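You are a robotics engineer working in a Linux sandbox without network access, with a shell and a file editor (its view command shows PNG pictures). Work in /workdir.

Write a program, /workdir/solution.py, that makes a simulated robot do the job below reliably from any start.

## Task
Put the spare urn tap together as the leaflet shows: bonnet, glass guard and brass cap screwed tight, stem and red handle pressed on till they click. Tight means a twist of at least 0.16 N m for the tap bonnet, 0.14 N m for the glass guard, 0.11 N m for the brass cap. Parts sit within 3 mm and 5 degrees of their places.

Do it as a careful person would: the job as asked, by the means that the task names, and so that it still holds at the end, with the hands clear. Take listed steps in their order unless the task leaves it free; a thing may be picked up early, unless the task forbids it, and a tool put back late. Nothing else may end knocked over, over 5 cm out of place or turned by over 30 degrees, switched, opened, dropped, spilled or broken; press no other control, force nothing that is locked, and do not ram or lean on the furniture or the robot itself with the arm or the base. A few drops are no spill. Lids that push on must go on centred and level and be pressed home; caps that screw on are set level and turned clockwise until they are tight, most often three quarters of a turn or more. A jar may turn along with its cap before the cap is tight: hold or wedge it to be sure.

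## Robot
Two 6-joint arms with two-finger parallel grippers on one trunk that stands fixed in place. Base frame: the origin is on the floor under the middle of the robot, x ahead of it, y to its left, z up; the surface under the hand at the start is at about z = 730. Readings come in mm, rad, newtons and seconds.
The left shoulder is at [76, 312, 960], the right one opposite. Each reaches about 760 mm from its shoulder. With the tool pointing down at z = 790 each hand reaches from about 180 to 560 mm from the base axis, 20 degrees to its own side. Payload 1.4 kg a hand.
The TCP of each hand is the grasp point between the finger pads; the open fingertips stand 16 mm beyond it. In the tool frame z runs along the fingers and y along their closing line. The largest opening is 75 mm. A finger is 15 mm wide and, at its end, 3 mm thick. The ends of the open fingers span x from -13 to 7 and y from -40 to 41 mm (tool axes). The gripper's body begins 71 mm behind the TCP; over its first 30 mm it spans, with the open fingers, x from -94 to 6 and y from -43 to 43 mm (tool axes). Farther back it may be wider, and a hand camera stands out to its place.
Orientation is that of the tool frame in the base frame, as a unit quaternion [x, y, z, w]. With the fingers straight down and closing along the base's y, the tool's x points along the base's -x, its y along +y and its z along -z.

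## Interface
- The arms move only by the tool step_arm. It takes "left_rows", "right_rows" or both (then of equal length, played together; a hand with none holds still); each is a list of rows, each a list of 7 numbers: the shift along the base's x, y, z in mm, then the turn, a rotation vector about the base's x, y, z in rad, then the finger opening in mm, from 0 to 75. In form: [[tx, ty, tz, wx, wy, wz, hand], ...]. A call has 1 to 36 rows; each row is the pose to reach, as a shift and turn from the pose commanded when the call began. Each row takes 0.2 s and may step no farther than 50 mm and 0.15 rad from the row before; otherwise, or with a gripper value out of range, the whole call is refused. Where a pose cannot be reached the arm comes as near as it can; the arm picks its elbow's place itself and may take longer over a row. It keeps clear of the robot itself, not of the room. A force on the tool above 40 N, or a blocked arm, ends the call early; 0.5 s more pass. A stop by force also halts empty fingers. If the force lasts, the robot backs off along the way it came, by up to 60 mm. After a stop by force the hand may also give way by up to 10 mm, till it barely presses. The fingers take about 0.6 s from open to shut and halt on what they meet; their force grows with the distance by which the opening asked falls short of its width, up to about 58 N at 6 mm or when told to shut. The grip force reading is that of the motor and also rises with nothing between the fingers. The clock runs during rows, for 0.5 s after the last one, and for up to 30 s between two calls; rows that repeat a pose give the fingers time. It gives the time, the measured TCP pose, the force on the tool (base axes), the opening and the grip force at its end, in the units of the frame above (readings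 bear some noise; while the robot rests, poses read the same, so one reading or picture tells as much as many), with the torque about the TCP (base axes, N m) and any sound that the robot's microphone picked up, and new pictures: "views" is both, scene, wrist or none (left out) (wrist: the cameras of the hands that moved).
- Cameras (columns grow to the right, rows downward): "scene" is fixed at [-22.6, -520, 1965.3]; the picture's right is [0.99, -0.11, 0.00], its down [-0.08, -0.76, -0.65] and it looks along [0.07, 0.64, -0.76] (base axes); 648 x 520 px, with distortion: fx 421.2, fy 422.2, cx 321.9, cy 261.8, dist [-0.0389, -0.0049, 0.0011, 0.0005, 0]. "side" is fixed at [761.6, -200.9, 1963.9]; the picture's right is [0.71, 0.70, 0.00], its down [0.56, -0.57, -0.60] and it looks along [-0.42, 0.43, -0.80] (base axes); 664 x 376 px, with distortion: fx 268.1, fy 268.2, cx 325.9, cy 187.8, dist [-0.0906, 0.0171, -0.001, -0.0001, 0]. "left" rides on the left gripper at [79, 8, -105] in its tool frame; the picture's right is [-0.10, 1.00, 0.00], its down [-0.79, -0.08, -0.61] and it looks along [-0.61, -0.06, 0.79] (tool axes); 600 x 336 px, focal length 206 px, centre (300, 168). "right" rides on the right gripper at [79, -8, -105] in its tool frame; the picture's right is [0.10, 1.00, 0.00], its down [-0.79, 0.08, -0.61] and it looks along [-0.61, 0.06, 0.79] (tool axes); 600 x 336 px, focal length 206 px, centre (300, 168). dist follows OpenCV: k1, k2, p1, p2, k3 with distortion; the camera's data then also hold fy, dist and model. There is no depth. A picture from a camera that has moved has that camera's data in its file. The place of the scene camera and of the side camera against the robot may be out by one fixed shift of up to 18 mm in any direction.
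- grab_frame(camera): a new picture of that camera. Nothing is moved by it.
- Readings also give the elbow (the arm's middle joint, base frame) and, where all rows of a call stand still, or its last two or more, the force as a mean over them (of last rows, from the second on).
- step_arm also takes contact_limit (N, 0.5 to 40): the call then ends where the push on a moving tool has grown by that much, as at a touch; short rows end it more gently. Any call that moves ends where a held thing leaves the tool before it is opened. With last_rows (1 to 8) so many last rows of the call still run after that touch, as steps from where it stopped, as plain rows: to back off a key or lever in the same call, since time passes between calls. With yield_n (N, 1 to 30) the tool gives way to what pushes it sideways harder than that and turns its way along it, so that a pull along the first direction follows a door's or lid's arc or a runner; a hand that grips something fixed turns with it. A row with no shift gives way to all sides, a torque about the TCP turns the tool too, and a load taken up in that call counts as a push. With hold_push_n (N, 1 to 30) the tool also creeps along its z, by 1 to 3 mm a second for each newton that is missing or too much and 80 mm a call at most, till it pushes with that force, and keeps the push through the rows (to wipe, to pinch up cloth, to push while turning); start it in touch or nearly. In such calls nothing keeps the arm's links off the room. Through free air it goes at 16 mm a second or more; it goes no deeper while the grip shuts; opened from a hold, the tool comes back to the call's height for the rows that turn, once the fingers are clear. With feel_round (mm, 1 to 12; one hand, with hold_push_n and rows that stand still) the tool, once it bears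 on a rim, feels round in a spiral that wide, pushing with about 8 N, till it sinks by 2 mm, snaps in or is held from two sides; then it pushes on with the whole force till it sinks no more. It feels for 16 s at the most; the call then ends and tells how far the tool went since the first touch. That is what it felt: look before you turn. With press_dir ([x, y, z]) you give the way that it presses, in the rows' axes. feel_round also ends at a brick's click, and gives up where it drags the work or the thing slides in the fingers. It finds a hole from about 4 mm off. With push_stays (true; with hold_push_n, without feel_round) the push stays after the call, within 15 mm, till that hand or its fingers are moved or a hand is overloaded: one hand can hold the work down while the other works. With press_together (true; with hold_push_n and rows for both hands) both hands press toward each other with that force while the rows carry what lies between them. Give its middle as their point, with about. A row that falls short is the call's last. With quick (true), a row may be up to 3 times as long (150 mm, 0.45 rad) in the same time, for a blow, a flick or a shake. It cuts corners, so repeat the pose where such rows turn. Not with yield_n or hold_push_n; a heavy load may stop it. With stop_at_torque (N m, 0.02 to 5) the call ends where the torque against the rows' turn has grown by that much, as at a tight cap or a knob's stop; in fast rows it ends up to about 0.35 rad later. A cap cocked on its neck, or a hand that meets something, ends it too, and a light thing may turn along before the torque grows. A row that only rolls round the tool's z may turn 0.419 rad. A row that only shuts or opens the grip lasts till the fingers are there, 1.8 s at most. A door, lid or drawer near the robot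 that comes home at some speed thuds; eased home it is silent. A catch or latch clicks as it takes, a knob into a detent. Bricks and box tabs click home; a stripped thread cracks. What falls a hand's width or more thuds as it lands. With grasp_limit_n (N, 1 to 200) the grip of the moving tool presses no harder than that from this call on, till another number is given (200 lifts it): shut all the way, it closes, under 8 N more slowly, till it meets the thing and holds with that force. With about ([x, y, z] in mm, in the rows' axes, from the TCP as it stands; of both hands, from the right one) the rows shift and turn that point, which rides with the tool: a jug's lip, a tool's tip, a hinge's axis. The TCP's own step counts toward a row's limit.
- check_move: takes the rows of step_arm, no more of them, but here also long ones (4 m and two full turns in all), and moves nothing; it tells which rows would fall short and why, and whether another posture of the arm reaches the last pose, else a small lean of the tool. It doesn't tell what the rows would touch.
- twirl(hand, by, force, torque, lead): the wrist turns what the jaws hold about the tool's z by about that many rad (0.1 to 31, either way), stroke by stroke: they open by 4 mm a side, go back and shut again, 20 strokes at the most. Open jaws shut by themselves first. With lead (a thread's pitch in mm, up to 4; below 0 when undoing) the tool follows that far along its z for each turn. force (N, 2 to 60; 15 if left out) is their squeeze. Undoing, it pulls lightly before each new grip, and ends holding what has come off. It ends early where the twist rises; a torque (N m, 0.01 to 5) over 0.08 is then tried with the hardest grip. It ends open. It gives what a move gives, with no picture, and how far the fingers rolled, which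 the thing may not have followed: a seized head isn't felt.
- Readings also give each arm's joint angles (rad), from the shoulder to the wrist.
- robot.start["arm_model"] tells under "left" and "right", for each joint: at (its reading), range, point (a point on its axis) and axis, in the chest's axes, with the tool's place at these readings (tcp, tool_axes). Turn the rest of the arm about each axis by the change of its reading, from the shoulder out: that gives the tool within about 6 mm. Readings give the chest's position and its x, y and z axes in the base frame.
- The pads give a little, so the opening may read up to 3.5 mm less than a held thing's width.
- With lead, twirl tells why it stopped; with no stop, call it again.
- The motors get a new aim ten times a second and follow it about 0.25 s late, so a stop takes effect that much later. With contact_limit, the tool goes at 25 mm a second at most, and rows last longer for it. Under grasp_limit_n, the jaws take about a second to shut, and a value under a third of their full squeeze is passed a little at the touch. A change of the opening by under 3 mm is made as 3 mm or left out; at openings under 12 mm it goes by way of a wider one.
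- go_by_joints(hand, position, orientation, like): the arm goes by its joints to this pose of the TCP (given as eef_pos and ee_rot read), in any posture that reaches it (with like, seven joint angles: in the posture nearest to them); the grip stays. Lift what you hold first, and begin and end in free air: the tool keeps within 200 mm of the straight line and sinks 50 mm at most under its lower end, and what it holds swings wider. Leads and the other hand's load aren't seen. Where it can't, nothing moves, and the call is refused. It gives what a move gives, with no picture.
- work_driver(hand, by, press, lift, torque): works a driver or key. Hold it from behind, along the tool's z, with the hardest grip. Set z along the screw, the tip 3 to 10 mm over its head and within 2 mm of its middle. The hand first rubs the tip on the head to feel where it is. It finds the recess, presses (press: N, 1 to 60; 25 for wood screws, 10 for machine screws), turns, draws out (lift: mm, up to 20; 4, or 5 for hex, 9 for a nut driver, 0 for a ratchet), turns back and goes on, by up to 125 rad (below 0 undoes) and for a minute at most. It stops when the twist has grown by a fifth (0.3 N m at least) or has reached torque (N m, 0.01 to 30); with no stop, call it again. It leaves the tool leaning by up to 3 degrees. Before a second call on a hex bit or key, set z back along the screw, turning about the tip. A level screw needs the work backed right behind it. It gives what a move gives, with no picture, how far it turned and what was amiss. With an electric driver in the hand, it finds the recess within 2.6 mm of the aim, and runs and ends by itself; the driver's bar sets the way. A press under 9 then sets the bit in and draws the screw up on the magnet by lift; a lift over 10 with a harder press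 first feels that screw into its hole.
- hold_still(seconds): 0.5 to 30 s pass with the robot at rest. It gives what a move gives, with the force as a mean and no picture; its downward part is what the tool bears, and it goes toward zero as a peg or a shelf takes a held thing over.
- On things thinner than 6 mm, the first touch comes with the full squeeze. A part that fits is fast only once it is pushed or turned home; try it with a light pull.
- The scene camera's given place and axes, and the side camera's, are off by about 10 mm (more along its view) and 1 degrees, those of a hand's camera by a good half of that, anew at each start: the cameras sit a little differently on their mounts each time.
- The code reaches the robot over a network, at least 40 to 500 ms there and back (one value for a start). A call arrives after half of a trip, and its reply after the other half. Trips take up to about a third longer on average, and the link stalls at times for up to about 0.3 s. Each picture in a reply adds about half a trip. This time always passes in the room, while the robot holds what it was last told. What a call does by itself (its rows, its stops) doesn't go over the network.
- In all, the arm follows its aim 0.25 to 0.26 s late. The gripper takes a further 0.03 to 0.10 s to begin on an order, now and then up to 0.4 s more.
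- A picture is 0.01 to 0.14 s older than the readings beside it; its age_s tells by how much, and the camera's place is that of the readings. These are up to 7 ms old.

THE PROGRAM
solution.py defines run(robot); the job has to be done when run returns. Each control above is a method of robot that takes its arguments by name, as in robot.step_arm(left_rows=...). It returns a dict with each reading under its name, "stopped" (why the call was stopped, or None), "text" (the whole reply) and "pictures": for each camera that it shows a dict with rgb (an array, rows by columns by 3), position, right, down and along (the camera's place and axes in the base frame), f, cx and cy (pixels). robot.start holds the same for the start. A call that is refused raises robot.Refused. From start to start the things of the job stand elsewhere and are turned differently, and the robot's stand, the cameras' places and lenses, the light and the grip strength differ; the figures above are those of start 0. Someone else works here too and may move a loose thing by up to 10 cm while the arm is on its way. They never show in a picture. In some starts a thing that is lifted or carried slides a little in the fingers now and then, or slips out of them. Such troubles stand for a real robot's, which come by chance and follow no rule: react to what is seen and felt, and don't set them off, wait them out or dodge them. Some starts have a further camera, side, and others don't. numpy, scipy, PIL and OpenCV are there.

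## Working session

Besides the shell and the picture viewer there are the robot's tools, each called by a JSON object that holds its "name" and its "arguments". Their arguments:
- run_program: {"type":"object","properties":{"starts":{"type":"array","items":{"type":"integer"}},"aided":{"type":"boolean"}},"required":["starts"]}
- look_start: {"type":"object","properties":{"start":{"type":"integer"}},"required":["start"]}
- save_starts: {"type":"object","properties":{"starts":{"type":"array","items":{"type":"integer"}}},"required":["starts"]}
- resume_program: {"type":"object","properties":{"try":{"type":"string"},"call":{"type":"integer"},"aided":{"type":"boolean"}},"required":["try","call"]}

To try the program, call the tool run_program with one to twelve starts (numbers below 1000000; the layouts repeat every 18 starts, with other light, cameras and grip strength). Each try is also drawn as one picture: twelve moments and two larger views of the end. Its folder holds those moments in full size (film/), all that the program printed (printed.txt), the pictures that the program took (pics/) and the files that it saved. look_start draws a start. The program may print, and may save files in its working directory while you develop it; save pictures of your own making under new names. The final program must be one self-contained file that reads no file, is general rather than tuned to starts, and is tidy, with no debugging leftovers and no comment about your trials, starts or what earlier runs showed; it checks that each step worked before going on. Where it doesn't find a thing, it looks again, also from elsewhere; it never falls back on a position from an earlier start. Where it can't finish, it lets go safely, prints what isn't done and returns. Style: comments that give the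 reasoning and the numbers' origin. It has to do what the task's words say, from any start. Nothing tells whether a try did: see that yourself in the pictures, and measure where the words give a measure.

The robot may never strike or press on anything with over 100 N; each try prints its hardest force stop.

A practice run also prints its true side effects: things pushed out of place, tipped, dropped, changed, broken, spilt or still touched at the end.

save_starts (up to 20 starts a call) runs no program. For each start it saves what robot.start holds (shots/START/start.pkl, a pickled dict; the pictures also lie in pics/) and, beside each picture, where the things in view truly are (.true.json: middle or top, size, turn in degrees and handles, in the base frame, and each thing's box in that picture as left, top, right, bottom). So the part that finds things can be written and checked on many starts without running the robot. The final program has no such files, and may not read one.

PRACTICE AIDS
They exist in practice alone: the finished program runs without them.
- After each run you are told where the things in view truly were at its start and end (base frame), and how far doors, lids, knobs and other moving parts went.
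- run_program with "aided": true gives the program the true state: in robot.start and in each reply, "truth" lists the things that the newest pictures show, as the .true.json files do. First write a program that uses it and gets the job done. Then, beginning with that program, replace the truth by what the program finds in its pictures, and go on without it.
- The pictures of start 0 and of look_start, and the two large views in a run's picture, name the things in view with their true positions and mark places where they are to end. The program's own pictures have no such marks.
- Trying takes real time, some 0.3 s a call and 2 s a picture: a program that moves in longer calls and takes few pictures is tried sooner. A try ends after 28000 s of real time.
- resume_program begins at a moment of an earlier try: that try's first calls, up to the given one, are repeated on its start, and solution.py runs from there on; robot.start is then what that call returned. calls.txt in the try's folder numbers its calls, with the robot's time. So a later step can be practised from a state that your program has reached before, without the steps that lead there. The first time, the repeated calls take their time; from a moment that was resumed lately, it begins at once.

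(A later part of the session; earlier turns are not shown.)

```bash
cd /workdir; cat src/k_fit.py src/l_finish.py src/m_job.py src/z_main.py; cat exp/devlib.py exp/all.py
```

```text
# ----------------------------------------------------------------------------------------------
# Fitting a part
# ----------------------------------------------------------------------------------------------
PECKS = [(0, 0), (0, 0), (1.3, 0), (-1.3, 0), (0, 1.2), (0, -1.2), (2.6, 0), (-2.6, 0)]  # mm


class Stuck(Trouble):
    """A part does not go on in the way that it is held."""


class Fitting:
    """Brings a part that is in the hand down onto its neck, with both hands' cameras watching."""

    def __init__(self, plan, grasp, T):
        self.plan, self.bench, self.step, self.part = plan, plan.bench, plan.step, plan.part
        self.grasp, self.arm, self.axes = grasp, grasp.arm, T[:3, :3]
        self.observer = None

    @property
    def height(self):
        return self.part.place[2] - self.bench.stand.place[2]

    def gate(self, number):
        """A gate's place, and the height of the part's middle as it gets there."""
        name, point, meets = self.step.gates[number]
        place = carry(self.bench.thing(name).T, point)
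        return place, place[2] - self.bench.stand.place[2] - meets

    def tool(self, height, over):
        """The tool's pose with the part upright at this height, over that point."""
        held = self.part.local
        R = swing(self.axes @ held[:3, 2], self.bench.stand.T[:3, 2]) @ self.axes
        return pose([*over[:2], self.bench.stand.place[2] + height] - R @ held[:3, 3], R)

    def post_observer(self, place):
        """The hand's own camera can't tell distance well; the other one looks from the side."""
        bench, other = self.bench, self.bench.other(self.arm)
        own = unit((place - self.arm.camera.place) * [1, 1, 0])
        points = place + lathe([(-3, 8), (10, 8), (20, 8)], sides=4)

        def merit(sights):
            return abs(np.cross(own, sights)[:, 2]) * np.exp(-((sights[:, 2] + 0.45) / 0.5) ** 2)

        other.grip(0)
        if go_to_see(other, points, merit, [bench.thing(gate[0]) for gate in self.step.gates]):
            self.observer = other

    def watch(self, shift=0.5):
        bench, part = self.bench, self.part
        part.loosen(slack(self.arm, shift, 2 * shift))
        for arm in filter(None, (self.observer, self.arm)):
            view = bench.look(arm)
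            for name, _, _ in self.step.gates:
                if name in PARTS:
                    bench.sight(view, bench.parts[name], 0.7 * plainness(bench.parts[name]))
            see_held(bench, view, part)

    def approach(self):
        place, _ = self.gate(0)
        top = place[2] - self.bench.stand.place[2] - self.part.shape.corners[:, 2].min()
        go(self.arm, self.tool(top + 20, place))
        inspect(self.bench, self.part)
        self.arm.slide(self.tool(top + 10, place))
        self.post_observer(place)
        self.watch(2)

    def descend(self, place, meets, until):
        """Goes down through a gate, at first only till a light touch, which gives the part time
        to slide into the chamfer. Returns whether it got to the height asked for."""
        arm = self.arm
        arm.glide(self.tool(meets + 1, place))
        arm.settle(self.tool(self.height, place))
        through = self.tool(max(until, meets - 2), place)
        return (arm.glide(through, step=2) or arm.glide(through, step=2, touch=6)) and arm.glide(
            shifted(arm.T, (until - self.height) * Z), step=3, touch=6)

    def enter(self, number, until):
        """Passes a gate. If the part comes to stand on its rim, it is lifted and tried a little
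        beside: first along the own camera's line of sight, where its place is least sure."""
        arm = self.arm
        for along, across in PECKS:
            place, meets = self.gate(number)
            arm.glide(self.tool(meets + 3, place), touch=np.inf if self.height < meets else TOUCH)
            self.watch()
            place, meets = self.gate(number)
            sight = unit((place - arm.camera.place) * [1, 1, 0])
            self.descend(place + along * sight + across * np.cross(Z, sight), meets, until)
            arm.relax()
            self.watch()
            if self.height < meets - 2:
                return
        raise Stuck(f"the {self.part.name} does not go into its place")

    def release(self):
        """Lets go; the part is then upright on its neck, and only its height is unsure."""
        bench, part = self.bench, self.part
        part.put(self.plan.at_height(self.height), spread([0.3, 0.3, 2], 1), bench.stand)
        let_go(self.arm)

    def run(self):
        self.approach()
        gates = range(len(self.step.gates))
        ends = [self.gate(number)[1] + 4 for number in gates[1:]] + [
            self.plan.lowest(self.grasp) - 2 * (self.step.finish != "drop")]
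        for number, until in zip(gates, ends):
            self.enter(number, until)
        self.release()
# ----------------------------------------------------------------------------------------------
# Pressing and screwing a part home, and checking it
# ----------------------------------------------------------------------------------------------
PITCH = 2.0  # mm that the threads lead in a turn


def gauge(plan):
    """How far above its home a part on its neck is seen to be; None if it isn't seen there."""
    bench, part, step = plan.bench, plan.part, plan.step
    top = max(part.place[2] - bench.stand.place[2], step.home) + 4
    heights = np.arange(step.home, top, 4)
    points = carry(plan.at_height(step.home), lathe([(part.shape.corners[:, 2].max(), 8)], sides=8))

    def seen(arm):
        part.put(plan.at_height(heights.mean()), spread([0.3, 0.3, 3 + len(heights)], 1), bench.stand)
        return bench.sight(bench.look(arm), part, 0.7 * plainness(part),
                           [plan.at_height(height) for height in heights]).good

    def merit(sights):
        return np.exp(-((sights[:, 2] + 0.55) / 0.3) ** 2)  # some 35 degrees down

    arms = sorted(bench.arms, key=lambda arm: norm(arm.camera.place - part.place))
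    if any(norm(arm.camera.place - part.place) < 240 and seen(arm) for arm in arms) or any(
            go_to_see(arm, points, merit, bench.parts.values()) and seen(arm) for arm in arms):
        return part.place[2] - bench.stand.place[2] - step.home
    return None


def regrip(plan, grasp, T, squeeze):
    """Takes hold of a part that is on its neck."""
    reach_for(plan.bench, plan.part, grasp, T)
    clasp(plan.part, grasp, squeeze)


def press(plan):
    """Presses harder and harder, straight down, till the part is heard to snap on."""
    bench, part = plan.bench, plan.part
    grasp, T = plan.pushing()
    regrip(plan, grasp, T, 200)
    arm, snaps = grasp.arm, bench.snaps
    rest, point = arm.aim, arm.reading[:3, 3] + part.place - arm.place
    for force in range(5, 60, 4):
        reply = arm.play(line(arm.aim, arm.chain.pressing(rest, point, force), 5, 0.03))
        if bench.snaps > snaps or reply["stopped"] or arm.force[2] > 35:  # the arm stops at 40 N
            break
    if not reply["stopped"]:
        arm.play(line(arm.aim, rest, 8, 0.05))
    let_go(arm)
    if bench.snaps == snaps:
        raise Trouble(f"the {part.name} did not click")


def screw(plan):
    """Turns the part clockwise, stroke by stroke, till it is tight.

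    The hand leans, so it goes round the part's axis on a cone. The grip is light enough to slip
    at about 0.6 N m, before the stand would turn along."""
    bench, part, step = plan.bench, plan.part, plan.step
    grasp, tools = plan.turning()
    regrip(plan, grasp, tools[0], step.squeeze)
    arm, stroke = grasp.arm, 10 * (len(tools) - 1)
    first, lead = arm.T, twist_to(arm.reading_at(arm.T), arm.aim)
    axis, travel = part.place, max(0, part.place[2] - bench.stand.place[2] - step.home)
    turned = 0

    def orders(angles, push):
        """The orders for these angles (degrees) from the stroke's start, pressing with push."""
        sunk = min(travel, PITCH * turned / 360) * Z
        poses = [shifted(turned_about(first, axis, turn(-a * DEG * Z)), -sunk) for a in angles]
        aims = [moved(arm.reading_at(T), lead) for T in poses]
        return [arm.chain.pressing(aim, aim[:3, 3] + axis - T[:3, 3], push)
                for aim, T in zip(aims, poses)]

    def angle_now():
        return -turn_of(arm.T[:3, :3] @ first[:3, :3].T)[2] / DEG

    def twist():
        """The torque on the hand about the part's axis; the wrist's friction adds up to 0.15."""
        return arm.torque[2] + np.cross(arm.place - axis, arm.force)[2] / 1000

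    while turned < 360 * (travel / PITCH + 2):
        arm.play(orders([0], 5))
        stopped = arm.play(orders(range(5, stroke + 1, 5), 5), stop_at_torque=0.25)["stopped"]
        at = angle_now()
        turned += at
        if stopped:  # it is tight if it resists for some degrees more
            twists = []
            for more in (3, 6, 9):
                arm.play(line(arm.aim, orders([at + more], 3)[0], 10, 0.05))
                twists.append(twist())
            if np.median(twists) > step.tight + 0.17:
                arm.play(orders([angle_now()], 0))
                return let_go(arm)
        at = angle_now()
        arm.play(line(arm.aim, orders([at], 0)[0], 10, 0.05))
        arm.grip(grasp.opening)
        arm.play(orders(np.linspace(at, 0, int(abs(at) / 6) + 2)[1:], 0))
        clasp(part, grasp, step.squeeze)
    let_go(arm)
    raise Trouble(f"the {part.name} does not get tight")
# ----------------------------------------------------------------------------------------------
# The job
# ----------------------------------------------------------------------------------------------
def bring(bench, step, to_lay=False):
    """Takes the part, and either fits it or lays it where it can be taken in a better way."""
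    part = bench.parts[step.name]
    if part.holder is None:
        locate(bench, part)
    plan = Plan(bench, step)
    if part.holder is None:
        take(bench, part, *plan.take(to_lay), step.squeeze)
    grasp = Grasp(part.holder, part.local, part.holder.opening + 1)
    (fit_cost, fit_pose), (lay_cost, lay_pose) = plan.fitting(grasp), plan.leave(grasp)
    if fit_cost < lay_cost + 1 and not to_lay:
        Fitting(plan, grasp, fit_pose).run()
    else:
        lay(bench, part, lay_pose)


def finish(bench, step):
    """Brings a part that is on its neck home, and checks that it is."""
    plan = Plan(bench, step)
    part, high = plan.part, gauge(plan)
    if high is None:
        part.leads = [part.place * [1, 1, 0] + (TABLE + 20) * Z]
        part.holder, part.known = None, False
        raise Trouble(f"the {step.name} is not on its neck")
    if step.finish == "click":
        press(plan)
    else:
        if step.finish == "screw":
            screw(plan)
            high = gauge(plan) or 0
        if high > 3:
            raise Trouble(f"the {step.name} sits {high:.0f} mm too high")
    part.put(shifted(part.T, (bench.stand.place[2] + step.home - part.place[2]) * Z),
             spread(0.4, 0.7), bench.stand)


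def put_aside(bench, step):
    """Moves a part off its board. The light board gives a little whenever a part is taken from
    it, and that is enough to set the guard rolling over its edge and off the table."""
    part = bench.parts[step.name]
    for _ in range(4):
        try:
            if part.holder is None and part.known and all(
                    board.shape.distance(carry(inv(board.T) @ part.T, part.shape.corners)).min() > 6
                    for board in bench.boards):
                return
            bring(bench, step, to_lay=True)
        except Trouble as trouble:
            print(f"Setback: {trouble}.")


def assemble(bench, step):
    part, setbacks, stuck = bench.parts[step.name], 0, False
    for _ in range(16):
        try:
            if part.holder is bench.stand:
                return finish(bench, step)
            bring(bench, step, to_lay=stuck and part.holder is not None)
            stuck = False
        except Trouble as trouble:
            print(f"Setback: {trouble}.")
            setbacks, stuck = setbacks + 1, stuck or isinstance(trouble, Stuck)
            if setbacks > 6:
                raise
    raise Trouble(f"the {step.name} could not be brought to its place")
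def clear_away(bench):
    """Lays down what a hand still holds, and takes both hands away from the work."""
    for arm in bench.arms:
        try:
            for part in arm.load:
                plan = Plan(bench, next(step for step in STEPS if step.name == part.name))
                lay(bench, part, plan.leave(Grasp(arm, part.local, arm.opening + 1))[1])
            go(arm, home(arm))
        except (Trouble, bench.robot.Refused) as trouble:
            print(f"While clearing away: {trouble}.")


def run(robot):
    bench, left = Bench(robot), list(STEPS)
    try:
        survey(bench)
        while left:
            if left[0].name == "bush":
                put_aside(bench, STEPS[7])
            assemble(bench, left[0])
            print(f"The {left.pop(0).name} is fitted.")
    except (Trouble, robot.Refused) as trouble:
        print(f"Giving up: {trouble}. Not fitted: {', '.join(step.name for step in left)}.")
    clear_away(bench)
# ---- development only: logging and truth
import pickle, builtins, traceback, time, resource
cv2.setNumThreads(0)
_f=open('out.txt','a')
def print(*a): 'is fitted' in a[0] or say('TROUBLE',*a)
def say(*a): builtins.print(*a,file=_f,flush=True)
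np.set_printoptions(suppress=True,precision=2,linewidth=200)
TRUTH={};VIEWS=[];B=[];START=[];RECS=[]
NAMES={'seat':'silicone seat','stem':'tap stem','spring':'tap spring','bonnet':'tap bonnet','handle':'red tap handle','bush':'rubber bush','tube':'sight glass tube','guard':'glass guard','cap':'brass cap','stand':'tap service stand'}
class Spy:
    def __init__(s,robot):
        s.robot=robot;s.start=robot.start;s.Refused=robot.Refused;s.n=0;s.tr(robot.start)
    def tr(s,r):
        for t in r.get('truth',[]) or []:
            o=TRUTH.get(t['name'])
            if o and norm(np.array(o['centre'])-t['centre'])>4 and not any(NAMES[p.name]==t['name'] for a in (B[0].arms if B else []) for p in a.load): say('    TRUTH moved',t['name'],o['centre'],t['centre'],'tilt',t['tilt'])
            TRUTH[t['name']]=t
    def __getattr__(s,name):
        def f(**k):
            r=getattr(s.robot,name)(**k);s.n+=1;s.last=r
            if name!='grab_frame':
                h=k.get('hand') or ('left' if 'left_rows' in k else 'right');rows=k.get(h+'_rows')
                opt={a:(np.round(b,2).tolist() if not isinstance(b,str) else b) for a,b in k.items() if not a.endswith('_rows') and a!='hand'}
                extra=[l for l in r['text'].split('\n') if l and not l.startswith(('left_','right_','time_s','chest')) and 'joints allow' not in l]
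                say(f'  #{s.n} t{r["time_s"]:.0f} {name[:4]} {h[0]}',(len(rows),np.round(rows[-1],1).tolist()) if rows else '',opt or '','p',np.array(r[h+'_eef_pos']),'F',np.array(r[h+'_force']),'T',np.array(r[h+'_torque']),'op',r[h+'_opening'],r[h+'_grasp_force'],r['stopped'] or '',extra or '',lag(h,k,r))
            s.tr(r);return r
        return f
def lag(h,k,r):
    if not B or h+'_rows' not in k: return ''
    a=B[0].arms[h=='right'];t=twist_to(moved(a.aim,np.array(k[h+'_rows'][-1][:6])),read_pose(r,h));return 'lag '+str((t*[1,1,1,57,57,57]).round(1))
def tru(n):
    t=TRUTH.get(NAMES[n]);return t and (t['centre'],t['yaw'],t['tilt'])
def show(T): return f'{T[:3,3].round(1)} z{T[:3,2].round(2)} yaw{heading(T[:3,0])/DEG:.1f}'
def keep(view,name,items=(),c=None,r=60,size=400):
    im=np.clip(255*(np.maximum(view.image,0)/1.35)**0.7,0,255).astype('uint8')[...,::-1].copy()
    if c is None: s=size/600*1.5;M=np.array([[-s,0,599*s],[0,-s,335*s]]);wh=(int(600*s),int(336*s))
    else:
        d=norm(c-view.T[:3,3]);s=size/2/(r*view.f/d);u=view.project(c);M=np.array([[-s,0,size/2+s*u[0]],[0,-s,size/2+s*u[1]]]);wh=(size,size)
    o=cv2.warpAffine(im,M,wh,flags=cv2.INTER_CUBIC)
    for shape,T in items:
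        e=Edges(shape,T,view,120 if shape is not STAND else 600)
        for uv,ou in zip(e.uv,e.outer):
            x,y=np.round(M@[uv[0],uv[1],1]).astype(int)
            if 0<=x<o.shape[1] and 0<=y<o.shape[0]: o[y:y+2,x:x+2]=(0,255,0) if ou else (255,0,255)
    VIEWS.append(name);cv2.imwrite(f'v{name}.jpg',o)
def run(robot):
    t0=time.time();START.append({k:v for k,v in robot.start.items()})
    try: main(Spy(robot))
    except Exception: say(traceback.format_exc());builtins.print(traceback.format_exc()[-200:])
    say('real',round(time.time()-t0),'cpu',round(time.process_time()),'MB',resource.getrusage(0).ru_maxrss//1000)
    if B: refresh(B[0]);pickle.dump(RECS,open('recs.pkl','wb'))
def refresh(b):
    for c in b.cameras:
        if hasattr(c,'rec') and (c.rec['n']>=b.robot.n-12 or b.robot.n<60):
            c.rec['T']=c.T;c.rec['things']={t.name+str(k)*(t.name=='board'):(t.T,t.holder is b.stand) for k,t in enumerate([*b.boards,b.stand,*b.parts.values()]) if t.known}
_bi=Bench.__init__
def _b(self,robot): _bi(self,robot);B.append(self)
Bench.__init__=_b
_snap=Bench.snap
def _s(self,arm):
    refresh(self);v=_snap(self,arm);v.n=self.robot.n;v.side=arm.side;o=self.other(arm);p=self.robot.last['pictures'][arm.side]
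    v.rec=dict(n=v.n,side=arm.side,pic={k:p[k] for k in('f','cx','cy')},T=v.T,truth=dict(TRUTH),hands=[(round(2*arm.opening)/2,v.hands[0][1]),(round(o.opening),v.hands[1][1])],tag='',things={});RECS.append(v.rec);v.camera.rec=v.rec;return v
Bench.snap=_s
def checkpoint(b,name):
    th=b.world.things;ix=lambda h:None if h is None else ('a',b.arms.index(h)) if h in b.arms else ('t',th.index(h))
    D=dict(n=b.robot.n,mean=b.world.mean,cov=b.world.cov,things=[(t.name,t.slot,t.local,t.known,ix(t.holder),getattr(t,'leads',[])) for t in th],arms=[(a.aim,a.reading,a.ordered) for a in b.arms],start=START[0],views=[th.index(c) for c in b.cameras],truth=TRUTH)
    pickle.dump(D,open(f'ck_{name}.pkl','wb'));say('CHECKPOINT',name,'call',b.robot.n)
def restore(robot,path):
    D=pickle.load(open(path,'rb'));now=robot.start;robot.start=D['start'];b=Bench(robot);th=b.world.things;robot.n=D['n'];TRUTH.update(D['truth']);START[0]=D['start']
    for t,(name,slot,local,known,h,leads) in zip(th,D['things']):
        t.slot,t.local,t.known,t.leads=slot,local,known,leads;t.holder=None if h is None else b.arms[h[1]] if h[0]=='a' else th[h[1]]
    b.world.mean,b.world.cov=D['mean'],D['cov']
    for a,(aim,reading,ordered) in zip(b.arms,D['arms']): a.aim,a.reading,a.ordered=aim,reading,ordered;a.note(now)
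    b.cameras=[th[k] for k in D['views']];b.last_view=View(D['start']['pictures']['left'],np.eye(4))
    return b
_sight=Bench.sight
def _si(self,view,thing,*a,**k):
    T0=thing.T;f=_sight(self,view,thing,*a,**k)
    if thing.name in PARTS:
        say(f'    sight {view.side[0]} {thing.name} sup{f.support:.2f} seen{f.seen:.2f}','' if f.good else 'BAD','moved',(twist_to(T0,thing.T)*[1,1,1,57,57,57]).round(1),'err',err(self,thing))
        self.stage(view);keep(view,f'{view.n:04d}{view.side[0]}_{thing.name}{f.support:.2f}',[(thing.shape,thing.T)]+[(STAND,self.stand.T)]*bool(norm(thing.place-self.stand.place)<230),thing.place,thing.shape.radius+22,300)
    return f
Bench.sight=_si
def err(b,thing):
    t=TRUTH.get(NAMES[thing.name]);s=TRUTH.get(NAMES['stand'])
    if not t or not s: return ''
    return f"{(thing.place-carry(b.stand.T,[0,3,46])+s['centre']-t['centre']).round(1)} tilt{angle(thing.T[:3,2],Z)/DEG:.0f}:{t['tilt']} z{t['centre'][2]-730:.0f}"
def al(g): return f'{g.arm.side[0]} a{np.arctan2(-g.held[0,2],-g.held[2,2])/DEG:.0f} {g.held[:3,3].round(0)} w{g.width:.0f}'
def wrapm(cls,name,after):
    o=getattr(cls,name)
    def f(self,*a,**k): r=o(self,*a,**k);after(self,r,*a);return r
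    setattr(cls,name,f)
def wrapf(name,after):
    o=globals()[name]
    def f(*a,**k): r=o(*a,**k);after(r,*a);return r
    globals()[name]=f
def tz(n):
    t=tru(n);s=TRUTH.get(NAMES['stand'])
    if not t: return ''
    c,sn=np.cos(s['yaw']*DEG),np.sin(s['yaw']*DEG);d=np.array(t[0])-s['centre'];nk=next(x for x in STEPS if x.name==n).neck
    return f"true({c*d[0]+sn*d[1]:.0f},{-sn*d[0]+c*d[1]+3-nk[1]:.0f},z{t[0][2]-730:.0f} yaw{wrap((t[1]-s['yaw'])*DEG)/DEG:.0f} tilt{t[2]})"
def ev(*a): say('EV',f'#{B[0].robot.n}',*a)
wrapm(Plan,'take',lambda s,r,*a:ev('take',al(r[0]),f'cost{s.cost:.1f}'))
wrapm(Plan,'pushing',lambda s,r:ev('pushing',al(r[0])))
wrapm(Plan,'turning',lambda s,r:ev('turning',al(r[0]),len(r[1])))
wrapm(Fitting,'descend',lambda s,r,place,meets,until:ev('descend',r,f'h{s.height:.1f} gate{meets:.1f} until{until:.1f} F{s.arm.force[2]:.1f}'))
wrapm(Fitting,'enter',lambda s,r,n,u:ev('entered',f'h{s.height:.1f}',tz(s.step.name)))
wrapm(Fitting,'post_observer',lambda s,r,p:ev('observer',s.observer and round(norm(s.observer.camera.place-p)),al(s.grasp)))
wrapm(Fitting,'release',lambda s,r:checkpoint(s.bench,s.step.name+'_on'))
wrapf('locate',lambda r,b,p:ev('located',p.place.round(0),err(b,p)))
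wrapf('lay',lambda r,b,p,T:ev('laid'))
wrapf('gauge',lambda r,pl:ev('gauge',r and round(r,1),tz(pl.step.name)))
wrapf('press',lambda r,pl:ev('pressed'))
wrapf('screw',lambda r,pl:ev('screwed'))
def pre(name,before):
    o=globals()[name]
    def f(*a,**k): before(*a);return o(*a,**k)
    globals()[name]=f
pre('assemble',lambda b,st:say('EV =====',st.name));wrapf('assemble',lambda r,b,st:checkpoint(b,st.name))
pre('put_aside',lambda b,st:say('EV ===== aside'));wrapf('put_aside',lambda r,b,st:checkpoint(b,'aside'))
wrapf('survey',lambda r,b:(say([(n,err(b,p) if p.known else None) for n,p in b.parts.items()]),checkpoint(b,'survey')))
def job(b,steps):
    for st in steps:
        if st.name=='bush': put_aside(b,STEPS[7])
        assemble(b,st)
    say('EV ALL DONE')
def main(robot): real_run(robot)
```

```bash
cd /workdir; cat exp/brief.py; cat exp/sum.sh; cat exp/ev.sh; grep -n "EV" runs/022_start14/out.txt | sed -n '/guard/,$p' | head -40 | cut -c1-150
```

```text
import sys,re
# brief.py run [from] [to] : log without the step lines (only those with contact / stops)
L=open(f'/workdir/runs/{sys.argv[1]}/out.txt').read().split('\n');a=int(sys.argv[2]) if len(sys.argv)>2 else 0;b=int(sys.argv[3]) if len(sys.argv)>3 else 99999;full=len(sys.argv)>4;n=0
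for l in L:
    m=re.match(r'  #(\d+)',l)
    if m: n=int(m.group(1))
    if not a<=n<=b: continue
    l=re.sub(r'\[ +','[',re.sub(r' +',' ',l)).replace(' ]',']').replace('-0.0,','0,').replace(' 0.0,',' 0,').replace(', ',',')
    if m and not full:
        F=[float(x) for x in re.search(r'F \[(.*?)\]',l).group(1).split()];T=[float(x) for x in re.search(r'T \[(.*?)\]',l).group(1).split()]
        if abs(F[2])<3.5 and max(map(abs,T))<0.3 and not re.search(r"\[.(?!stops so)[a-z]",l) and re.search(r'op \S+ \S+ (lag|$)',l): continue
    print((f'{n} ' if not m else '')+l[:230])
#!/bin/bash
# sum.sh RUN : only the notable events
/workdir/exp/ev.sh $1 "^EV\|^TROUBLE\|Trouble:\|Error\|^real\|TRUTH moved" "descend True\|observer\|located\|pushing\|turning\|pressed\|screwed\|EV #[0-9]* take\|entered\|laid\|gauge -\?[0-2]\.\|gauge [4-6]\..*z1\(04\|36\|82\) \|gate107\|gate139\|gate186\|TRUTH moved [a-z ]* \[\([0-9]*\)\.0, [-0-9.]*, [89][0-9.]*\] \[[0-9.]*, [-0-9.]*, [89]" | awk '/^=====/{h=h" "substr($2,1,3);next}{if(h!=""){print "="h;h=""};print}' | cut -c1-110
#!/bin/bash
# ev.sh RUNPREFIX [pattern] [exclude] : event lines of all starts of a run
for d in /workdir/runs/$1*; do echo "## $(basename $d)"; grep -a "${2:-^EV\|^TROUBLE\|Trouble:\|Error\|^real}" $d/out.txt | grep -av "${3:-XXX}" | sed 's/^EV //; s/  */ /g; s/\[ /[/g; s/\. / /g; s/\.\]/]/g; s/TROUBLE Setback:/!!/' | cut -c1-120 | uniq -c | sed 's/^ *1 //'; done
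796:EV ===== guard
807:EV #696 located [ 296. -173.  744.] [-1.7 -0.6 -0.3] tilt93:92 z14
808:EV #696 take r a60 [ 3.  0. 11.] w25 cost2.0
830:EV #717 observer 226 r a60 [ 2. -0. 10.] w25
876:EV #758 descend True h144.1 gate225.2 until143.7 F-0.1
881:EV #760 entered h143.9 true(-0,1,z144 yaw17 tilt1)
899:EV #775 descend False h133.6 gate139.7 until128.0 F10.2
908:EV #781 entered h135.5 true(-0,-0,z136 yaw15 tilt0)
913:EV #784 gauge 6.5 true(-0,-0,z136 yaw15 tilt0)
914:EV #784 turning r a52 [14.  0. 20.] w25 12
960:EV #827 screwed
962:EV #828 gauge 1.1 true(1,0,z134 yaw-32 tilt0)
964:EV ===== cap
969:EV #832 located [ 413. -136.  743.] [-2.3  4.  -0.5] tilt22:22 z13
970:EV #832 take l a38 [ 0.  0. 13.] w31 cost1.8
994:EV #855 observer 224 l a38 [ 1. -0. 13.] w32
1014:EV #870 descend False h188.1 gate186.1 until174.0 F7.4
1030:EV #881 descend False h185.9 gate186.1 until174.0 F9.2
1052:EV #898 descend False h185.6 gate186.2 until174.0 F10.4
1074:EV #915 descend False h185.2 gate186.2 until174.0 F7.1
1091:EV #927 descend False h185.9 gate186.2 until174.0 F6.8
1118:EV #949 descend False h184.5 gate186.3 until174.0 F6.9
1149:EV #975 descend False h185.5 gate186.2 until174.0 F6.8
1177:EV #998 descend False h183.3 gate186.2 until174.0 F9.4
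1202:EV #1019 laid
1212:EV #1026 located [300. 304. 747.] [-3.9  4.7 -0.1] tilt91:90 z16
1213:EV #1026 take l a52 [ 1.  0. 10.] w31 cost1.8
1237:EV #1049 observer 224 l a53 [ 0. -0.  9.] w32
1263:EV #1070 descend False h184.2 gate186.3 until174.0 F7.4
1285:EV #1087 descend False h182.4 gate186.5 until174.0 F8.2
1312:EV #1109 descend False h185.5 gate186.6 until174.0 F6.3
1339:EV #1131 descend False h183.2 gate186.7 until174.0 F8.4
1368:EV #1155 descend False h181.3 gate186.7 until174.0 F13.2
1380:EV #1164 entered h184.4 true(0,-1,z186 yaw-80 tilt0)
1385:EV #1167 gauge 5.9 true(0,-1,z186 yaw-80 tilt0)
1386:EV #1167 turning r a52 [ 1.  0. 10.] w31 12
1508:EV #1288 screwed
1510:EV #1289 gauge -0.5 true(-0,-0,z176 yaw-32 tilt0)
```

```bash
cd /workdir; python3 exp/brief.py 022_start14 745 835 full | cut -c1-230
```

```text
 #745 t1009 step r (1,[-0.4,0.5,-1.5,0,0,0,0.0]) p [543.1 -23.7 903.9] F [-1.4 -0.3 1.7] T [-0.03 0.1 -0.03] op 23.6 35.1 lag [-1.2 -1. -0.7 0.2 0.7 -0.7]
 #746 t1010 step r (1,[-0.5,-0.1,-3.7,0,0,0,0.0]) p [542.5 -24.2 900.3] F [0.6 0.5 1.8] T [0. 0.09 0.] op 23.6 34.8 lag [-1.3 -1.4 -0.6 0.1 0.3 -0.7]
 #747 t1010 step r (1,[0.2,0.4,-3.1,0,0,0,0.0]) p [543.3 -24. 897.1] F [-2.2 -1.2 -0.1] T [-0.02 0.01 -0.04] op 23.6 34.9 lag [-0.7 -1.6 -0.7 0.2 0.3 -0.3]
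 #748 t1011 step r (1,[-0.7,0.2,-2.7,0,0,0,0.0]) p [541.9 -23.9 894.9] F [-1.4 -0.3 0.4] T [-0.04 0.02 0.04] op 23.6 34.4 lag [-1.4 -1.8 -0.2 0.1 0.3 -0.1]
 #749 t1012 step r (1,[0.8,0.1,-3.5,0,0,0,0.0]) p [542.1 -23.6 890.5] F [-2.5 -1.1 0.2] T [-0.04 0.05 -0.01] op 23.6 34.3 lag [-1.9 -1.6 -1. -0.1 0.4 0.3]
 #750 t1013 step r (1,[0.5,-0.2,-2.0,0,0,0,0.0]) p [542.7 -23.6 888.7] F [-1.5 -1.6 0.6] T [-0.05 0.02 0.06] op 23.6 35.2 lag [-1.9 -1.4 -0.8 -0. 0.7 0.3]
 #751 t1014 step r (1,[0,-0.2,-3.2,0,0,0,0.0]) p [542.7 -23.5 885.7] F [1.1 0.4 1.5] T [-0.04 0.07 0.05] op 23.6 35.1 lag [-1.8 -1.1 -0.7 0.2 0.4 0.3]
 #752 t1015 step r (1,[0.1,-0.3,-3.2,0,0,0,0.0]) p [542.8 -23.4 882.8] F [-0.1 -0.3 0.9] T [-0.01 0.05 0.04] op 23.6 34.7 lag [-1.8 -0.7 -0.4 0.4 0.1 0.]
 #753 t1016 step r (1,[0.0,-0.4,-3.3,0,0,0,0.0]) p [543.1 -23.8 880.2] F [-3.4 -1.5 -0.4] T [0. 0. 0.02] op 23.6 35.4 lag [-1.6 -0.8 0.3 0.3 0.2 -0.2]
 #754 t1016 step r (1,[-0.3,0,-3.5,0,0,0,0.0]) p [542.7 -24.1 876.2] F [0.8 0.4 0.9] T [-0.03 0.07 0.03] op 23.6 34.4 lag [-1.7 -1.1 -0.2 0.1 0.5 -0.4]
 #755 t1017 step r (1,[0.1,0.3,-2.4,0,0,0,0.0]) p [543.2 -24.2 873.3] F [-0.2 0.4 0.9] T [-0.02 0.09 -0.01] op 23.6 34.8 lag [-1.2 -1.5 -0.6 0.3 0.4 -0.4]
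 #756 t1018 step r (1,[-0.4,0.5,-2.5,0,0,0,0.0]) p [542.2 -24.3 870.9] F [-0.3 -0.7 1.] T [-0.02 0.05 -0.02] op 23.6 34.9 lag [-1.8 -2. -0.5 0.4 0.4 -0.3]
 #757 t1019 step r (1,[0.6,0.6,-0.1,0,0,0,0.0]) p [542.2 -22.5 870.4] F [-2.4 -1.8 0.7] T [0.03 0.05 0.04] op 23.6 35.5 lag [-2.4 -0.8 -0.9 0.5 0.4 -0.2]
 #758 t1020 step r (1,[0.6,-1.3,0.4,0,0,0,0.0]) p [543.8 -23.7 871.1] F [-1.8 -0.8 -0.1] T [0.04 -0.03 -0.01] op 23.6 34.8 lag [-1.5 -0.7 -0.6 0.6 0.2 -0.2]
758 EV #758 descend True h144.1 gate225.2 until143.7 F-0.1
758  sight l tube sup0.00 seen0.00 BAD moved [0. 0. 0. 0. 0. 0.] err [-0.2 0.2 -0.1] tilt0:0 z132
758  sight l guard sup0.79 seen0.36 moved [0.2 0.2 -0. 0.1 -0. 0.] err [0. 0.3 0.1] tilt0:1 z144
758  sight r tube sup0.00 seen0.00 BAD moved [0. 0. 0. 0. 0. 0.] err [-0.2 0.1 -0.1] tilt0:0 z132
758  sight r guard sup0.52 seen0.61 moved [0. 0. 0. 0. 0.2 -0.] err [0.1 0.1 -0.1] tilt0:1 z144
758 EV #760 entered h143.9 true(-0,1,z144 yaw17 tilt1)
 #761 t1021 step r (1,[-1.0,0.5,-1.2,0,0,0,0.0]) p [543.1 -22.6 870.5] F [0.8 -0.2 0.7] T [0.02 -0.01 0.03] op 23.6 34.5 lag [-1.1 -0.1 -0. 0.6 0.1 -0.3]
 #762 t1022 step r (1,[-0.3,-0.7,-0.6,0,0,0,0.0]) p [543.4 -23.6 870.] F [-2.9 -1.3 0.] T [0. -0.01 -0.02] op 23.6 34.5 lag [-0.5 -0.5 0.1 0.5 0.2 -0.4]
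 #763 t1023 step r (1,[-0.6,0.3,-0.1,0,0,0,0.0]) p [543. -23.8 869.6] F [1. 0.9 1.] T [0.02 0.03 0.] op 23.6 34.4 lag [-0.3 -1. -0.2 0.3 0.2 -0.6]
763  sight l tube sup0.00 seen0.00 BAD moved [0. 0. 0. 0. 0. 0.] err [-0.2 0.1 -0.1] tilt0:0 z132
763  sight l guard sup0.77 seen0.41 moved [0. -0.2 0.5 0.1 -0.1 0.] err [0.3 -0.2 -0.1] tilt0:0 z143
763  sight r tube sup0.00 seen0.00 BAD moved [0. 0. 0. 0. 0. 0.] err [-0.2 0.1 -0.1] tilt0:0 z132
763  sight r guard sup0.49 seen0.61 moved [0. -0. -0.1 -0. 0.1 -0.] err [0.4 -0.4 -0.3] tilt0:0 z143
 #766 t1024 step r (1,[-0.4,0.9,-2.0,0,0,0,0.0]) p [541.2 -23.3 867.6] F [0.6 -0.2 1.4] T [-0.03 0.03 -0.01] op 23.6 34.9 lag [-1.7 -1.4 -0.2 0.1 0.4 -0.4]
 #767 t1025 step r (1,[1.4,0.4,0,0,0,0,0.0]) p [542.2 -23.4 866.8] F [-2.3 -1.8 0.8] T [-0.01 0.05 -0.04] op 23.6 34.8 lag [-2.1 -1.9 -1. -0.2 0.6 -0.3]
 #768 t1026 step r (1,[0.4,0.5,0.8,0,0,0,0.0]) p [542.5 -22.4 867.2] F [1. 0.3 0.] T [-0.01 0.01 -0.01] op 23.6 35.1 lag [-2.2 -1.3 -1.4 -0.2 0.4 -0.2]
 #769 t1027 step r (1,[0.2,-0.6,0,0,0,0,0.0]) p [543.3 -23.7 867.1] F [-1.9 -1.1 0.] T [-0.04 0.01 -0.03] op 23.6 34.7 lag [-1.6 -2.1 -1.5 -0.2 0.2 -0.3]
 #770 t1028 step r (1,[-0.6,0.8,0.1,0,0,0,0.0]) p [542.8 -22.9 867.2] F [-0.3 0.4 -0.1] T [-0.03 0.05 -0.03] op 23.6 34.8 lag [-1.5 -2. -1.5 -0.2 0. -0.3]
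 #771 t1029 step r (1,[-0.1,0,-1.3,0,0,0,0.0]) p [543.5 -22.4 867.4] F [-2.8 -1.6 0.1] T [-0.02 -0.02 -0.06] op 23.6 34.8 lag [-0.8 -1.5 0. -0.1 0.1 -0.3]
 #772 t1029 step r (1,[-0.8,-0.6,-2.8,0,0,0,0.0]) p [542.7 -23. 864.9] F [0.2 -1.1 1.9] T [-0.09 0.09 -0.03] op 23.6 34.7 lag [-0.7 -1.5 0.3 -0.1 0.2 -0.3]
 #773 t1030 step r (1,[0.0,0,-2.5,0,0,0,0.0]) p [543.2 -23.3 864.6] F [-2.5 -1.6 5.5] T [-0.18 0.23 0.] op 23.6 35.0 lag [-0.2 -1.8 2.5 -0. 0.1 -0.4]
 #774 t1031 step r (1,[-0.5,0.3,-4.7,0,0,0,0.0]) p [544.6 -21.3 863.2] F [-2.4 -2.4 6.] T [-0.12 0.21 0.02] op 23.6 34.5 lag [1.6 -0.1 5.8 0.5 -0.7 -0.4]
 #775 t1032 step r (2,[-1.7,-1.7,-5.8,0,0,0,0.0]) p [544.7 -21.7 860.4] F [-14.6 -8.3 10.2] T [0.13 -0.46 -0.12] op 23.6 35.1 lag [3.5 1.2 8.8 0.9 -1.4 -0.3]
775 EV #775 descend False h133.6 gate139.7 until128.0 F10.2
 #776 t1033 step r (1,[0.0,0,1.5,0,0,0,0.0]) p [543.7 -21.6 860.8] F [-10.6 -5.8 8.7] T [0.16 -0.44 -0.06] op 23.6 34.3 lag [2.5 1.3 7.7 0.9 -1.2 -0.1]
 #777 t1034 step r (1,[0.0,0,1.5,0,0,0,0.0]) p [543.4 -22. 860.8] F [-8.5 -5.7 7.7] T [0.17 -0.42 -0.04] op 23.6 34.2 lag [2.2 0.9 6.2 0.7 -1. -0.1]
 #778 t1035 step r (1,[0.0,0,1.5,0,0,0,0.0]) p [543.4 -22.3 861.2] F [-5.2 -2.8 3.7] T [0.08 -0.35 -0.06] op 23.6 34.9 lag [2.2 0.6 5.1 0.7 -1. -0.1]
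 #779 t1036 step r (1,[0.0,0,1.5,0,0,0,0.0]) p [543.5 -22.5 861.6] F [-4.1 -2.1 1.3] T [0.14 -0.32 -0.03] op 23.6 34.3 lag [2.3 0.4 4. 0.8 -1. -0.2]
779  sight l tube sup0.00 seen0.00 BAD moved [0. 0. 0. 0. 0. 0.] err [-0.2 0.1 -0.1] tilt0:0 z132
779  sight l guard sup0.80 seen0.39 moved [-0.6 -0.8 0.8 -0.2 0.2 0.] err [0.2 -0.6 -0.5] tilt0:0 z136
779  sight r tube sup0.00 seen0.00 BAD moved [0. 0. 0. 0. 0. 0.] err [-0.2 0.2 -0.1] tilt0:0 z132
779  sight r guard sup0.49 seen0.61 moved [-0. 0. 0. -0. 0.1 0.] err [0.2 -0.3 -0.5] tilt0:0 z136
779 EV #781 entered h135.5 true(-0,-0,z136 yaw15 tilt0)
 #782 t1038 step r (1,[0.0,0,0,0,0,0,32.6]) {'grasp_limit_n': 200} p [542.9 -22.9 860.7] F [-0.7 -1.9 1.2] T [0.02 -0.1 -0.03] op 32.6 0.1 lag [1.7 0. 3.1 0.7 -0.8 -0.2]
 #783 t1039 step r (5,[-12.9,-9.9,42.7,0,0,0,32.6]) p [529.9 -32.6 901.4] F [2.2 0.9 -0.2] T [0.01 -0.07 -0.03] op 32.6 0.1 lag [1.5 0.2 1.1 0.3 -0.4 -0.2]
783 CHECKPOINT guard_on call 783
783  sight r guard sup0.62 seen1.00 moved [0.1 -0.2 2.5 -0.3 0.4 0.4] err [0.2 -0.6 0.5] tilt1:0 z136
783 EV #784 gauge 6.5 true(-0,-0,z136 yaw15 tilt0)
783 EV #784 turning r a52 [14. 0. 20.] w25 12
 #785 t1048 step l (14,[-282.6,268.7,-46.6,0.1,0.8,0.3,0.0]) p [271.6 377.5 927.1] F [1.1 0.2 0.8] T [0.05 -0.01 0.04] op 0.0 43.4 lag [0.7 1.5 -1.2 0.7 0.4 0.7]
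 #786 t1052 step r (17,[14.3,-10.8,32.4,-0.1,0.1,0.9,33.1]) p [541.8 -43.2 1004.6] F [4.5 1.7 0.3] T [-0.07 0.04 -0.06] op 32.6 0.1 ["right hand out of reach,approached as far as the arm can: row 13 (row 13: the arm can't take tha
 #787 t1053 step r (4,[0.2,0.1,-72.0,0,0,0.1,33.1]) p [549. -41.3 941.1] F [-8.5 -1.2 -0.6] T [-0.06 -0.03 -0.06] op 32.6 0.0 lag [7. 1.8 8.5 0.7 -2.6 0.1]
787  sight r guard sup0.48 seen0.77 moved [0.3 0.1 0.3 0.2 -0.3 0.1] err [0.4 -0.5 0.8] tilt0:0 z136
 #789 t1055 step r (4,[-2.4,7.5,-30.6,0,0,0,33.1]) p [543. -34.5 908.8] F [0.8 -0.7 1.1] T [-0.01 0.01 0.01] op 32.6 0.0 lag [-3.6 -0.7 -1.7 -0. 0.8 0.6]
789  sight r guard sup0.51 seen0.98 moved [-0.3 0. -0.4 -0.5 0.1 0.4] err [0.1 -0.5 0.4] tilt1:0 z136
 #791 t1056 step r (1,[-0.2,1.5,-3.5,0,0,0,33.1]) p [542.9 -32.5 904.8] F [4.3 0.6 1.1] T [0.03 0.06 0.02] op 32.6 0.0 lag [-3.4 -0.3 -2.2 0.3 0.9 0.6]
 #792 t1057 step r (1,[-0.3,0.9,-3.0,0,0,0,33.1]) p [542.1 -31. 901.3] F [2.6 0.1 2.3] T [-0.03 0.04 0.02] op 32.6 0.1 lag [-3.9 0.3 -2.7 0.3 1.2 0.4]
 #793 t1058 step r (1,[0.3,0.9,-3.0,0,0,0,33.1]) p [541.7 -30. 897.8] F [-0.3 -0.8 -0.3] T [0.03 0.02 0.02] op 32.6 0.0 lag [-4.7 0.4 -3.2 0.4 1.5 0.4]
 #794 t1059 step r (1,[0.6,1.3,-3.1,0,0,0,33.1]) p [542.8 -29.1 893.1] F [6.3 0.7 0.4] T [0.01 0.07 0.08] op 32.6 0.2 lag [-4.1 0. -4.8 0.3 1.6 0.2]
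 #795 t1060 step r (1,[-0.5,0.4,1.6,0,0,0,33.1]) p [542.5 -28.4 893.4] F [-1.4 -0.1 -2.7] T [0.05 -0.02 -0.02] op 32.6 0.1 lag [-4. 0.3 -6.1 0.2 1.5 0.2]
 #796 t1060 step r (1,[-0.1,-0.4,1.2,0,0,0,33.1]) p [542.7 -28.8 894.6] F [7.7 1.5 -0.2] T [0.01 0.03 0.] op 32.6 0.1 lag [-3.6 0.3 -6.1 0.1 1.2 0.1]
796  sight r guard sup0.56 seen1.00 moved [-0. -0. -0. -0.2 -0.1 0.7] err [0.1 -0.5 0.2] tilt1:0 z136
 #798 t1062 step r (1,[0,0.7,-1.5,0,0,0,33.1]) p [542.8 -28.6 895.1] F [-6.8 -1.3 -1.5] T [-0.04 -0.01 0.] op 32.6 0.2 lag [-3.5 -0.2 -4.1 0.1 1.3 -0.1]
 #799 t1062 step r (1,[-0.2,1.2,-3.6,0,0,0,33.1]) p [543.3 -27.4 893.1] F [-0.3 0.3 0.8] T [-0.01 0.04 -0.01] op 32.6 0.0 lag [-2.8 -0.2 -2.5 -0. 1.3 0.2]
 #800 t1063 step r (1,[-0.6,0.6,-3.1,0,0,0,33.1]) p [542.9 -26.8 890.1] F [0. 0. 0.5] T [-0.02 0.06 0.01] op 32.6 0.0 lag [-2.6 -0.3 -2.4 -0. 1. 0.5]
 #801 t1064 step r (1,[0.0,0,0,0,0,0,0.0]) {'grasp_limit_n': 35} p [542.2 -27.7 886.3] F [3.8 0.4 1.8] T [-0.13 -0.1 -0.01] op 24.0 34.3 lag [-3.3 -1.2 -6.2 -0.2 1.5 0.3]
 #802 t1065 step r (1,[-3.8,-6.5,-10.7,0,0,0,0.0]) p [542. -27.7 885.3] F [6.3 0.1 6.6] T [-0.06 0.05 0.08] op 24.0 34.4 lag [0.3 5.4 3.5 2. -0.2 1.]
 #803 t1071 step r (22,[-1.5,13.1,-7.2,-0.1,0,-1.9,0.0]) {'stop_at_torque': 0.25} p [544. -20.2 877.7] F [5.9 4.4 5.1] T [-0.55 0.56 0.05] op 24.1 35.2 lag [3.8 -0.3 3.1 0. -2.4 1.1]
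 #804 t1072 step r (2,[9.0,0.3,9.7,0,-0.1,0,0.0]) p [545.6 -22.4 879.] F [6. 4.9 -1.5] T [-0.42 0.34 0.04] op 24.1 34.9 lag [-3.6 -2.7 -5.3 -0.2 -0.1 0.6]
 #805 t1073 step r (1,[0.0,0,0,0,0,0,33.1]) {'grasp_limit_n': 200} p [545.4 -21.1 879.2] F [5.2 3.8 0.4] T [-0.12 0.03 0.02] op 33.1 0.0 lag [-3.8 -1.4 -5.1 0.4 -0.5 0.3]
 #806 t1078 step r (19,[-2.8,-7.3,7.5,0.1,0,1.9,33.1]) p [542.8 -27.6 888.1] F [-7.5 -1.3 0.] T [-0.05 -0.02 -0.06] op 33.1 0.0 lag [-3.5 -0.6 -3.7 -0. 1.1 -0.2]
 #807 t1079 step r (1,[0.0,0,0,0,0,0,0.0]) {'grasp_limit_n': 35} p [543.5 -26.9 888.4] F [0.3 -0.4 1.5] T [0.02 -0.03 -0.08] op 23.9 34.3 lag [-2.8 0.1 -3.4 0.2 1. -0.2]
 #808 t1080 step r (1,[-3.8,-6.5,-10.7,0,0,0,0.0]) p [543.9 -27.8 887.1] F [-2.5 -0.8 5.8] T [0.02 -0.13 -0.04] op 23.8 34.3 lag [1.4 5.7 5.9 2.5 -0.2 0.7]
 #809 t1085 step r (22,[-1.5,13.1,-7.3,-0.1,0,-1.9,0.0]) {'stop_at_torque': 0.25} p [546.5 -21.9 879.6] F [-1.3 -2.4 3.2] T [-0.69 0.02 0.09] op 23.8 34.1 lag [5.5 -1.5 5.7 -0.2 -3. 0.7]
 #810 t1086 step r (2,[8.2,0.7,9.9,0,-0.1,0,0.0]) p [547.2 -21.8 880.8] F [4. 1.7 0.1] T [-0.43 0.22 -0.01] op 23.8 34.4 lag [-2. -2.1 -3. -0.6 -0.7 0.4]
 #811 t1087 step r (1,[0.0,0,0,0,0,0,33.1]) {'grasp_limit_n': 200} p [546.7 -20.8 880.] F [2.2 2.2 0.1] T [-0.03 -0.03 0.] op 32.8 0.1 lag [-2.5 -1.1 -3.8 0.3 -0.8 0.1]
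 #812 t1092 step r (19,[-2.9,-7.3,7.4,0.1,0,1.9,33.1]) p [543.7 -27.2 886.9] F [-1.4 -1.1 -0.5] T [-0.05 0. -0.02] op 32.8 0.1 lag [-2.6 -0.2 -4.3 -0.1 1. -0.2]
 #813 t1093 step r (1,[0.0,0,0,0,0,0,0.0]) {'grasp_limit_n': 35} p [543.2 -26.9 887.5] F [3.4 0.3 3.] T [-0.17 0.03 0.] op 23.8 34.3 lag [-3.1 0.1 -3.7 0.1 1. 0.2]
 #814 t1094 step r (1,[-3.8,-6.5,-10.7,0,0,0,0.0]) p [543.3 -27.8 886.2] F [1.7 0.1 6.5] T [-0.2 0.01 0.01] op 23.8 34.4 lag [0.8 5.7 5.6 2.5 -0.3 0.8]
 #815 t1099 step r (22,[-1.5,13.1,-7.3,-0.1,0,-1.9,0.0]) {'stop_at_torque': 0.25} p [546.2 -21.9 878.1] F [-1.8 -3.1 3.6] T [-0.51 0.12 0.09] op 23.8 34.1 lag [5.2 -1.5 4.8 -0.1 -2.9 0.9]
 #816 t1100 step r (2,[8.2,0.7,9.9,0,-0.1,0,0.0]) p [547. -22.4 879.6] F [4.9 4.5 2.] T [-0.45 0.52 -0.02] op 23.8 35.0 lag [-2.2 -2.7 -3.5 -0.4 -0.5 0.7]
 #817 t1101 step r (1,[0.0,0,0,0,0,0,33.1]) {'grasp_limit_n': 200} p [546.8 -21.2 879.] F [3.4 3.9 -0.1] T [-0.03 -0.01 -0.01] op 32.8 0.1 lag [-2.4 -1.5 -4.1 0.5 -1. 0.2]
 #818 t1105 step r (19,[-2.9,-7.3,7.5,0.1,0,1.9,33.1]) p [543.8 -27.4 886.7] F [-6.9 -1.4 -0.4] T [-0.05 -0.01 -0.04] op 32.8 0.0 lag [-2.5 -0.4 -3.9 -0. 1.1 -0.]
 #819 t1106 step r (1,[0.0,0,0,0,0,0,0.0]) {'grasp_limit_n': 35} p [543.5 -28. 883.8] F [-1.5 0.6 -0.4] T [-0.02 0.01 0.02] op 24.0 34.5 lag [-2.8 -1. -6.8 -0.3 1.1 0.2]
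 #820 t1107 step r (1,[-3.8,-6.5,-10.7,0,0,0,0.0]) p [543.6 -28.9 883.] F [6.1 1.3 5.1] T [-0.23 0.08 0.05] op 24.0 34.1 lag [1.1 4.6 3. 2.1 -0.2 0.8]
 #821 t1112 step r (22,[-1.5,13.1,-7.3,-0.1,0,-1.9,0.0]) {'stop_at_torque': 0.25} p [544.8 -20.3 874.9] F [1.2 2.1 3.] T [0.03 0.28 0.04] op 24.0 34.2 stopped in row 22 (right hand): the torque grew by the amount asked; the comman
821  TRUTH moved red tap handle [514.0,29.0,877.0] [516.0,34.0,877.0] tilt 3
 #822 t1113 step r (2,[-2.0,-1.0,-0.2,0,0,-0.1,0.0]) p [543.9 -19.1 874.9] F [-5.5 -6.4 0.6] T [0.31 -0.43 0.49] op 23.9 33.9 lag [1.1 2.2 0.2 0.4 -0.4 0.7]
 #823 t1114 step r (2,[0.5,0.4,0.5,0,0,-0.1,0.0]) p [543.2 -18.5 875.3] F [-6.7 -7.1 0.] T [0.65 -0.62 0.71] op 23.9 33.5 lag [-0.1 2.4 0.1 0.3 0.1 0.8]
 #824 t1115 step r (2,[0.5,0.4,0.5,0,0,-0.1,0.0]) p [542.4 -17.9 875.5] F [-6.4 -7. -0.3] T [0.53 -0.61 0.82] op 23.9 33.9 lag [-1.4 2.6 -0.2 0.2 0.4 1.1]
 #825 t1116 step r (1,[5.1,0.8,6.5,0,0,0,0.0]) p [543.5 -18.9 876.5] F [2.9 2.6 -0.2] T [0.66 -0.21 0.61] op 23.9 33.9 lag [-5.4 0.8 -5.7 -0. 2. 0.5]
 #826 t1117 step r (1,[0.0,0,0,0,0,0,32.9]) {'grasp_limit_n': 200} p [541.3 -21.8 876.8] F [-3.8 -3.3 -1.1] T [0.44 -0.15 0.64] op 32.7 0.1 lag [-7.6 -2.1 -5.4 -1.1 2.5 0.5]
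 #827 t1119 step r (5,[-22.0,3.2,37.2,0,0,0,32.9]) p [527. -16.9 916.8] F [5.3 5.3 0.7] T [0. 0.02 -0.03] op 32.9 0.0 lag [0.1 -0.3 -2.6 0. -0.3 -0.2]
827  TRUTH moved red tap handle [517.0,40.0,877.0] [515.0,35.0,877.0] tilt 0
827 EV #827 screwed
827  sight r guard sup0.64 seen0.86 moved [-0. 0.3 -2.9 0.2 0.1 -0.2] err [2. 1.9 -2.9] tilt0:0 z134
827 EV #828 gauge 1.1 true(1,0,z134 yaw-32 tilt0)
827 CHECKPOINT guard call 828
827 EV ===== cap
 #829 t1123 step r (15,[-111.0,-113.6,-107.4,0.3,0.4,-0.5,32.9]) p [416.4 -131.3 813.5] F [0.5 -0.7 0.8] T [0. 0.03 0.01] op 32.9 0.1 lag [0.6 -1.2 1.6 -0.4 -0.2 -0.1]
 #831 t1128 step r (16,[-16.7,-5.5,-0.6,0.1,0,1.6,32.9]) p [397.8 -136.9 809.3] F [3.2 1.4 -1.5] T [-0.05 0. -0.04] op 32.9 0.0 lag [-1.3 -1.2 -2.1 -0.6 0.1 -0.5]
831  sight r cap sup0.86 seen1.00 moved [-0.3 0.2 0.3 1.5 -0.3 -0.4] err [-2.7 4.2 -0.2] tilt21:22 z13
831  sight r cap sup0.39 seen1.00 moved [0.4 -0.3 -0.3 -1.3 -0.7 0.2] err [-2.3 4. -0.5] tilt22:22 z13
831 EV #832 located [413. -136. 743.] [-2.3 4. -0.5] tilt22:22 z13
831 EV #832 take l a38 [0. 0. 13.] w31 cost1.8
 #833 t1133 step r (11,[-128.3,-236.3,116.2,-0.1,0.4,-0.7,32.9]) p [270.8 -370.7 925.2] F [0.2 0.4 -0.8] T [0.01 -0.02 0.] op 32.9 0.1 lag [-0. 1.3 -2.4 -0. -0.2 -0.5]
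 #834 t1138 step l (20,[122.6,-494.2,-135.5,-0.2,-0.9,-1.2,39.3]) p [392.2 -117.1 791.3] F [1.8 -1.8 -0.4] T [0.04 -0.01 -0.02] op 39.0 0.1 lag [-1.3 1.1 -1.4 0.1 0.5 0.9]
834  sight l cap sup0.82 seen1.00 moved [-0. 0.2 -0.3 0.5 -0.1 -0.2] err [-2.3 4.1 -0.7] tilt22:22 z13
```

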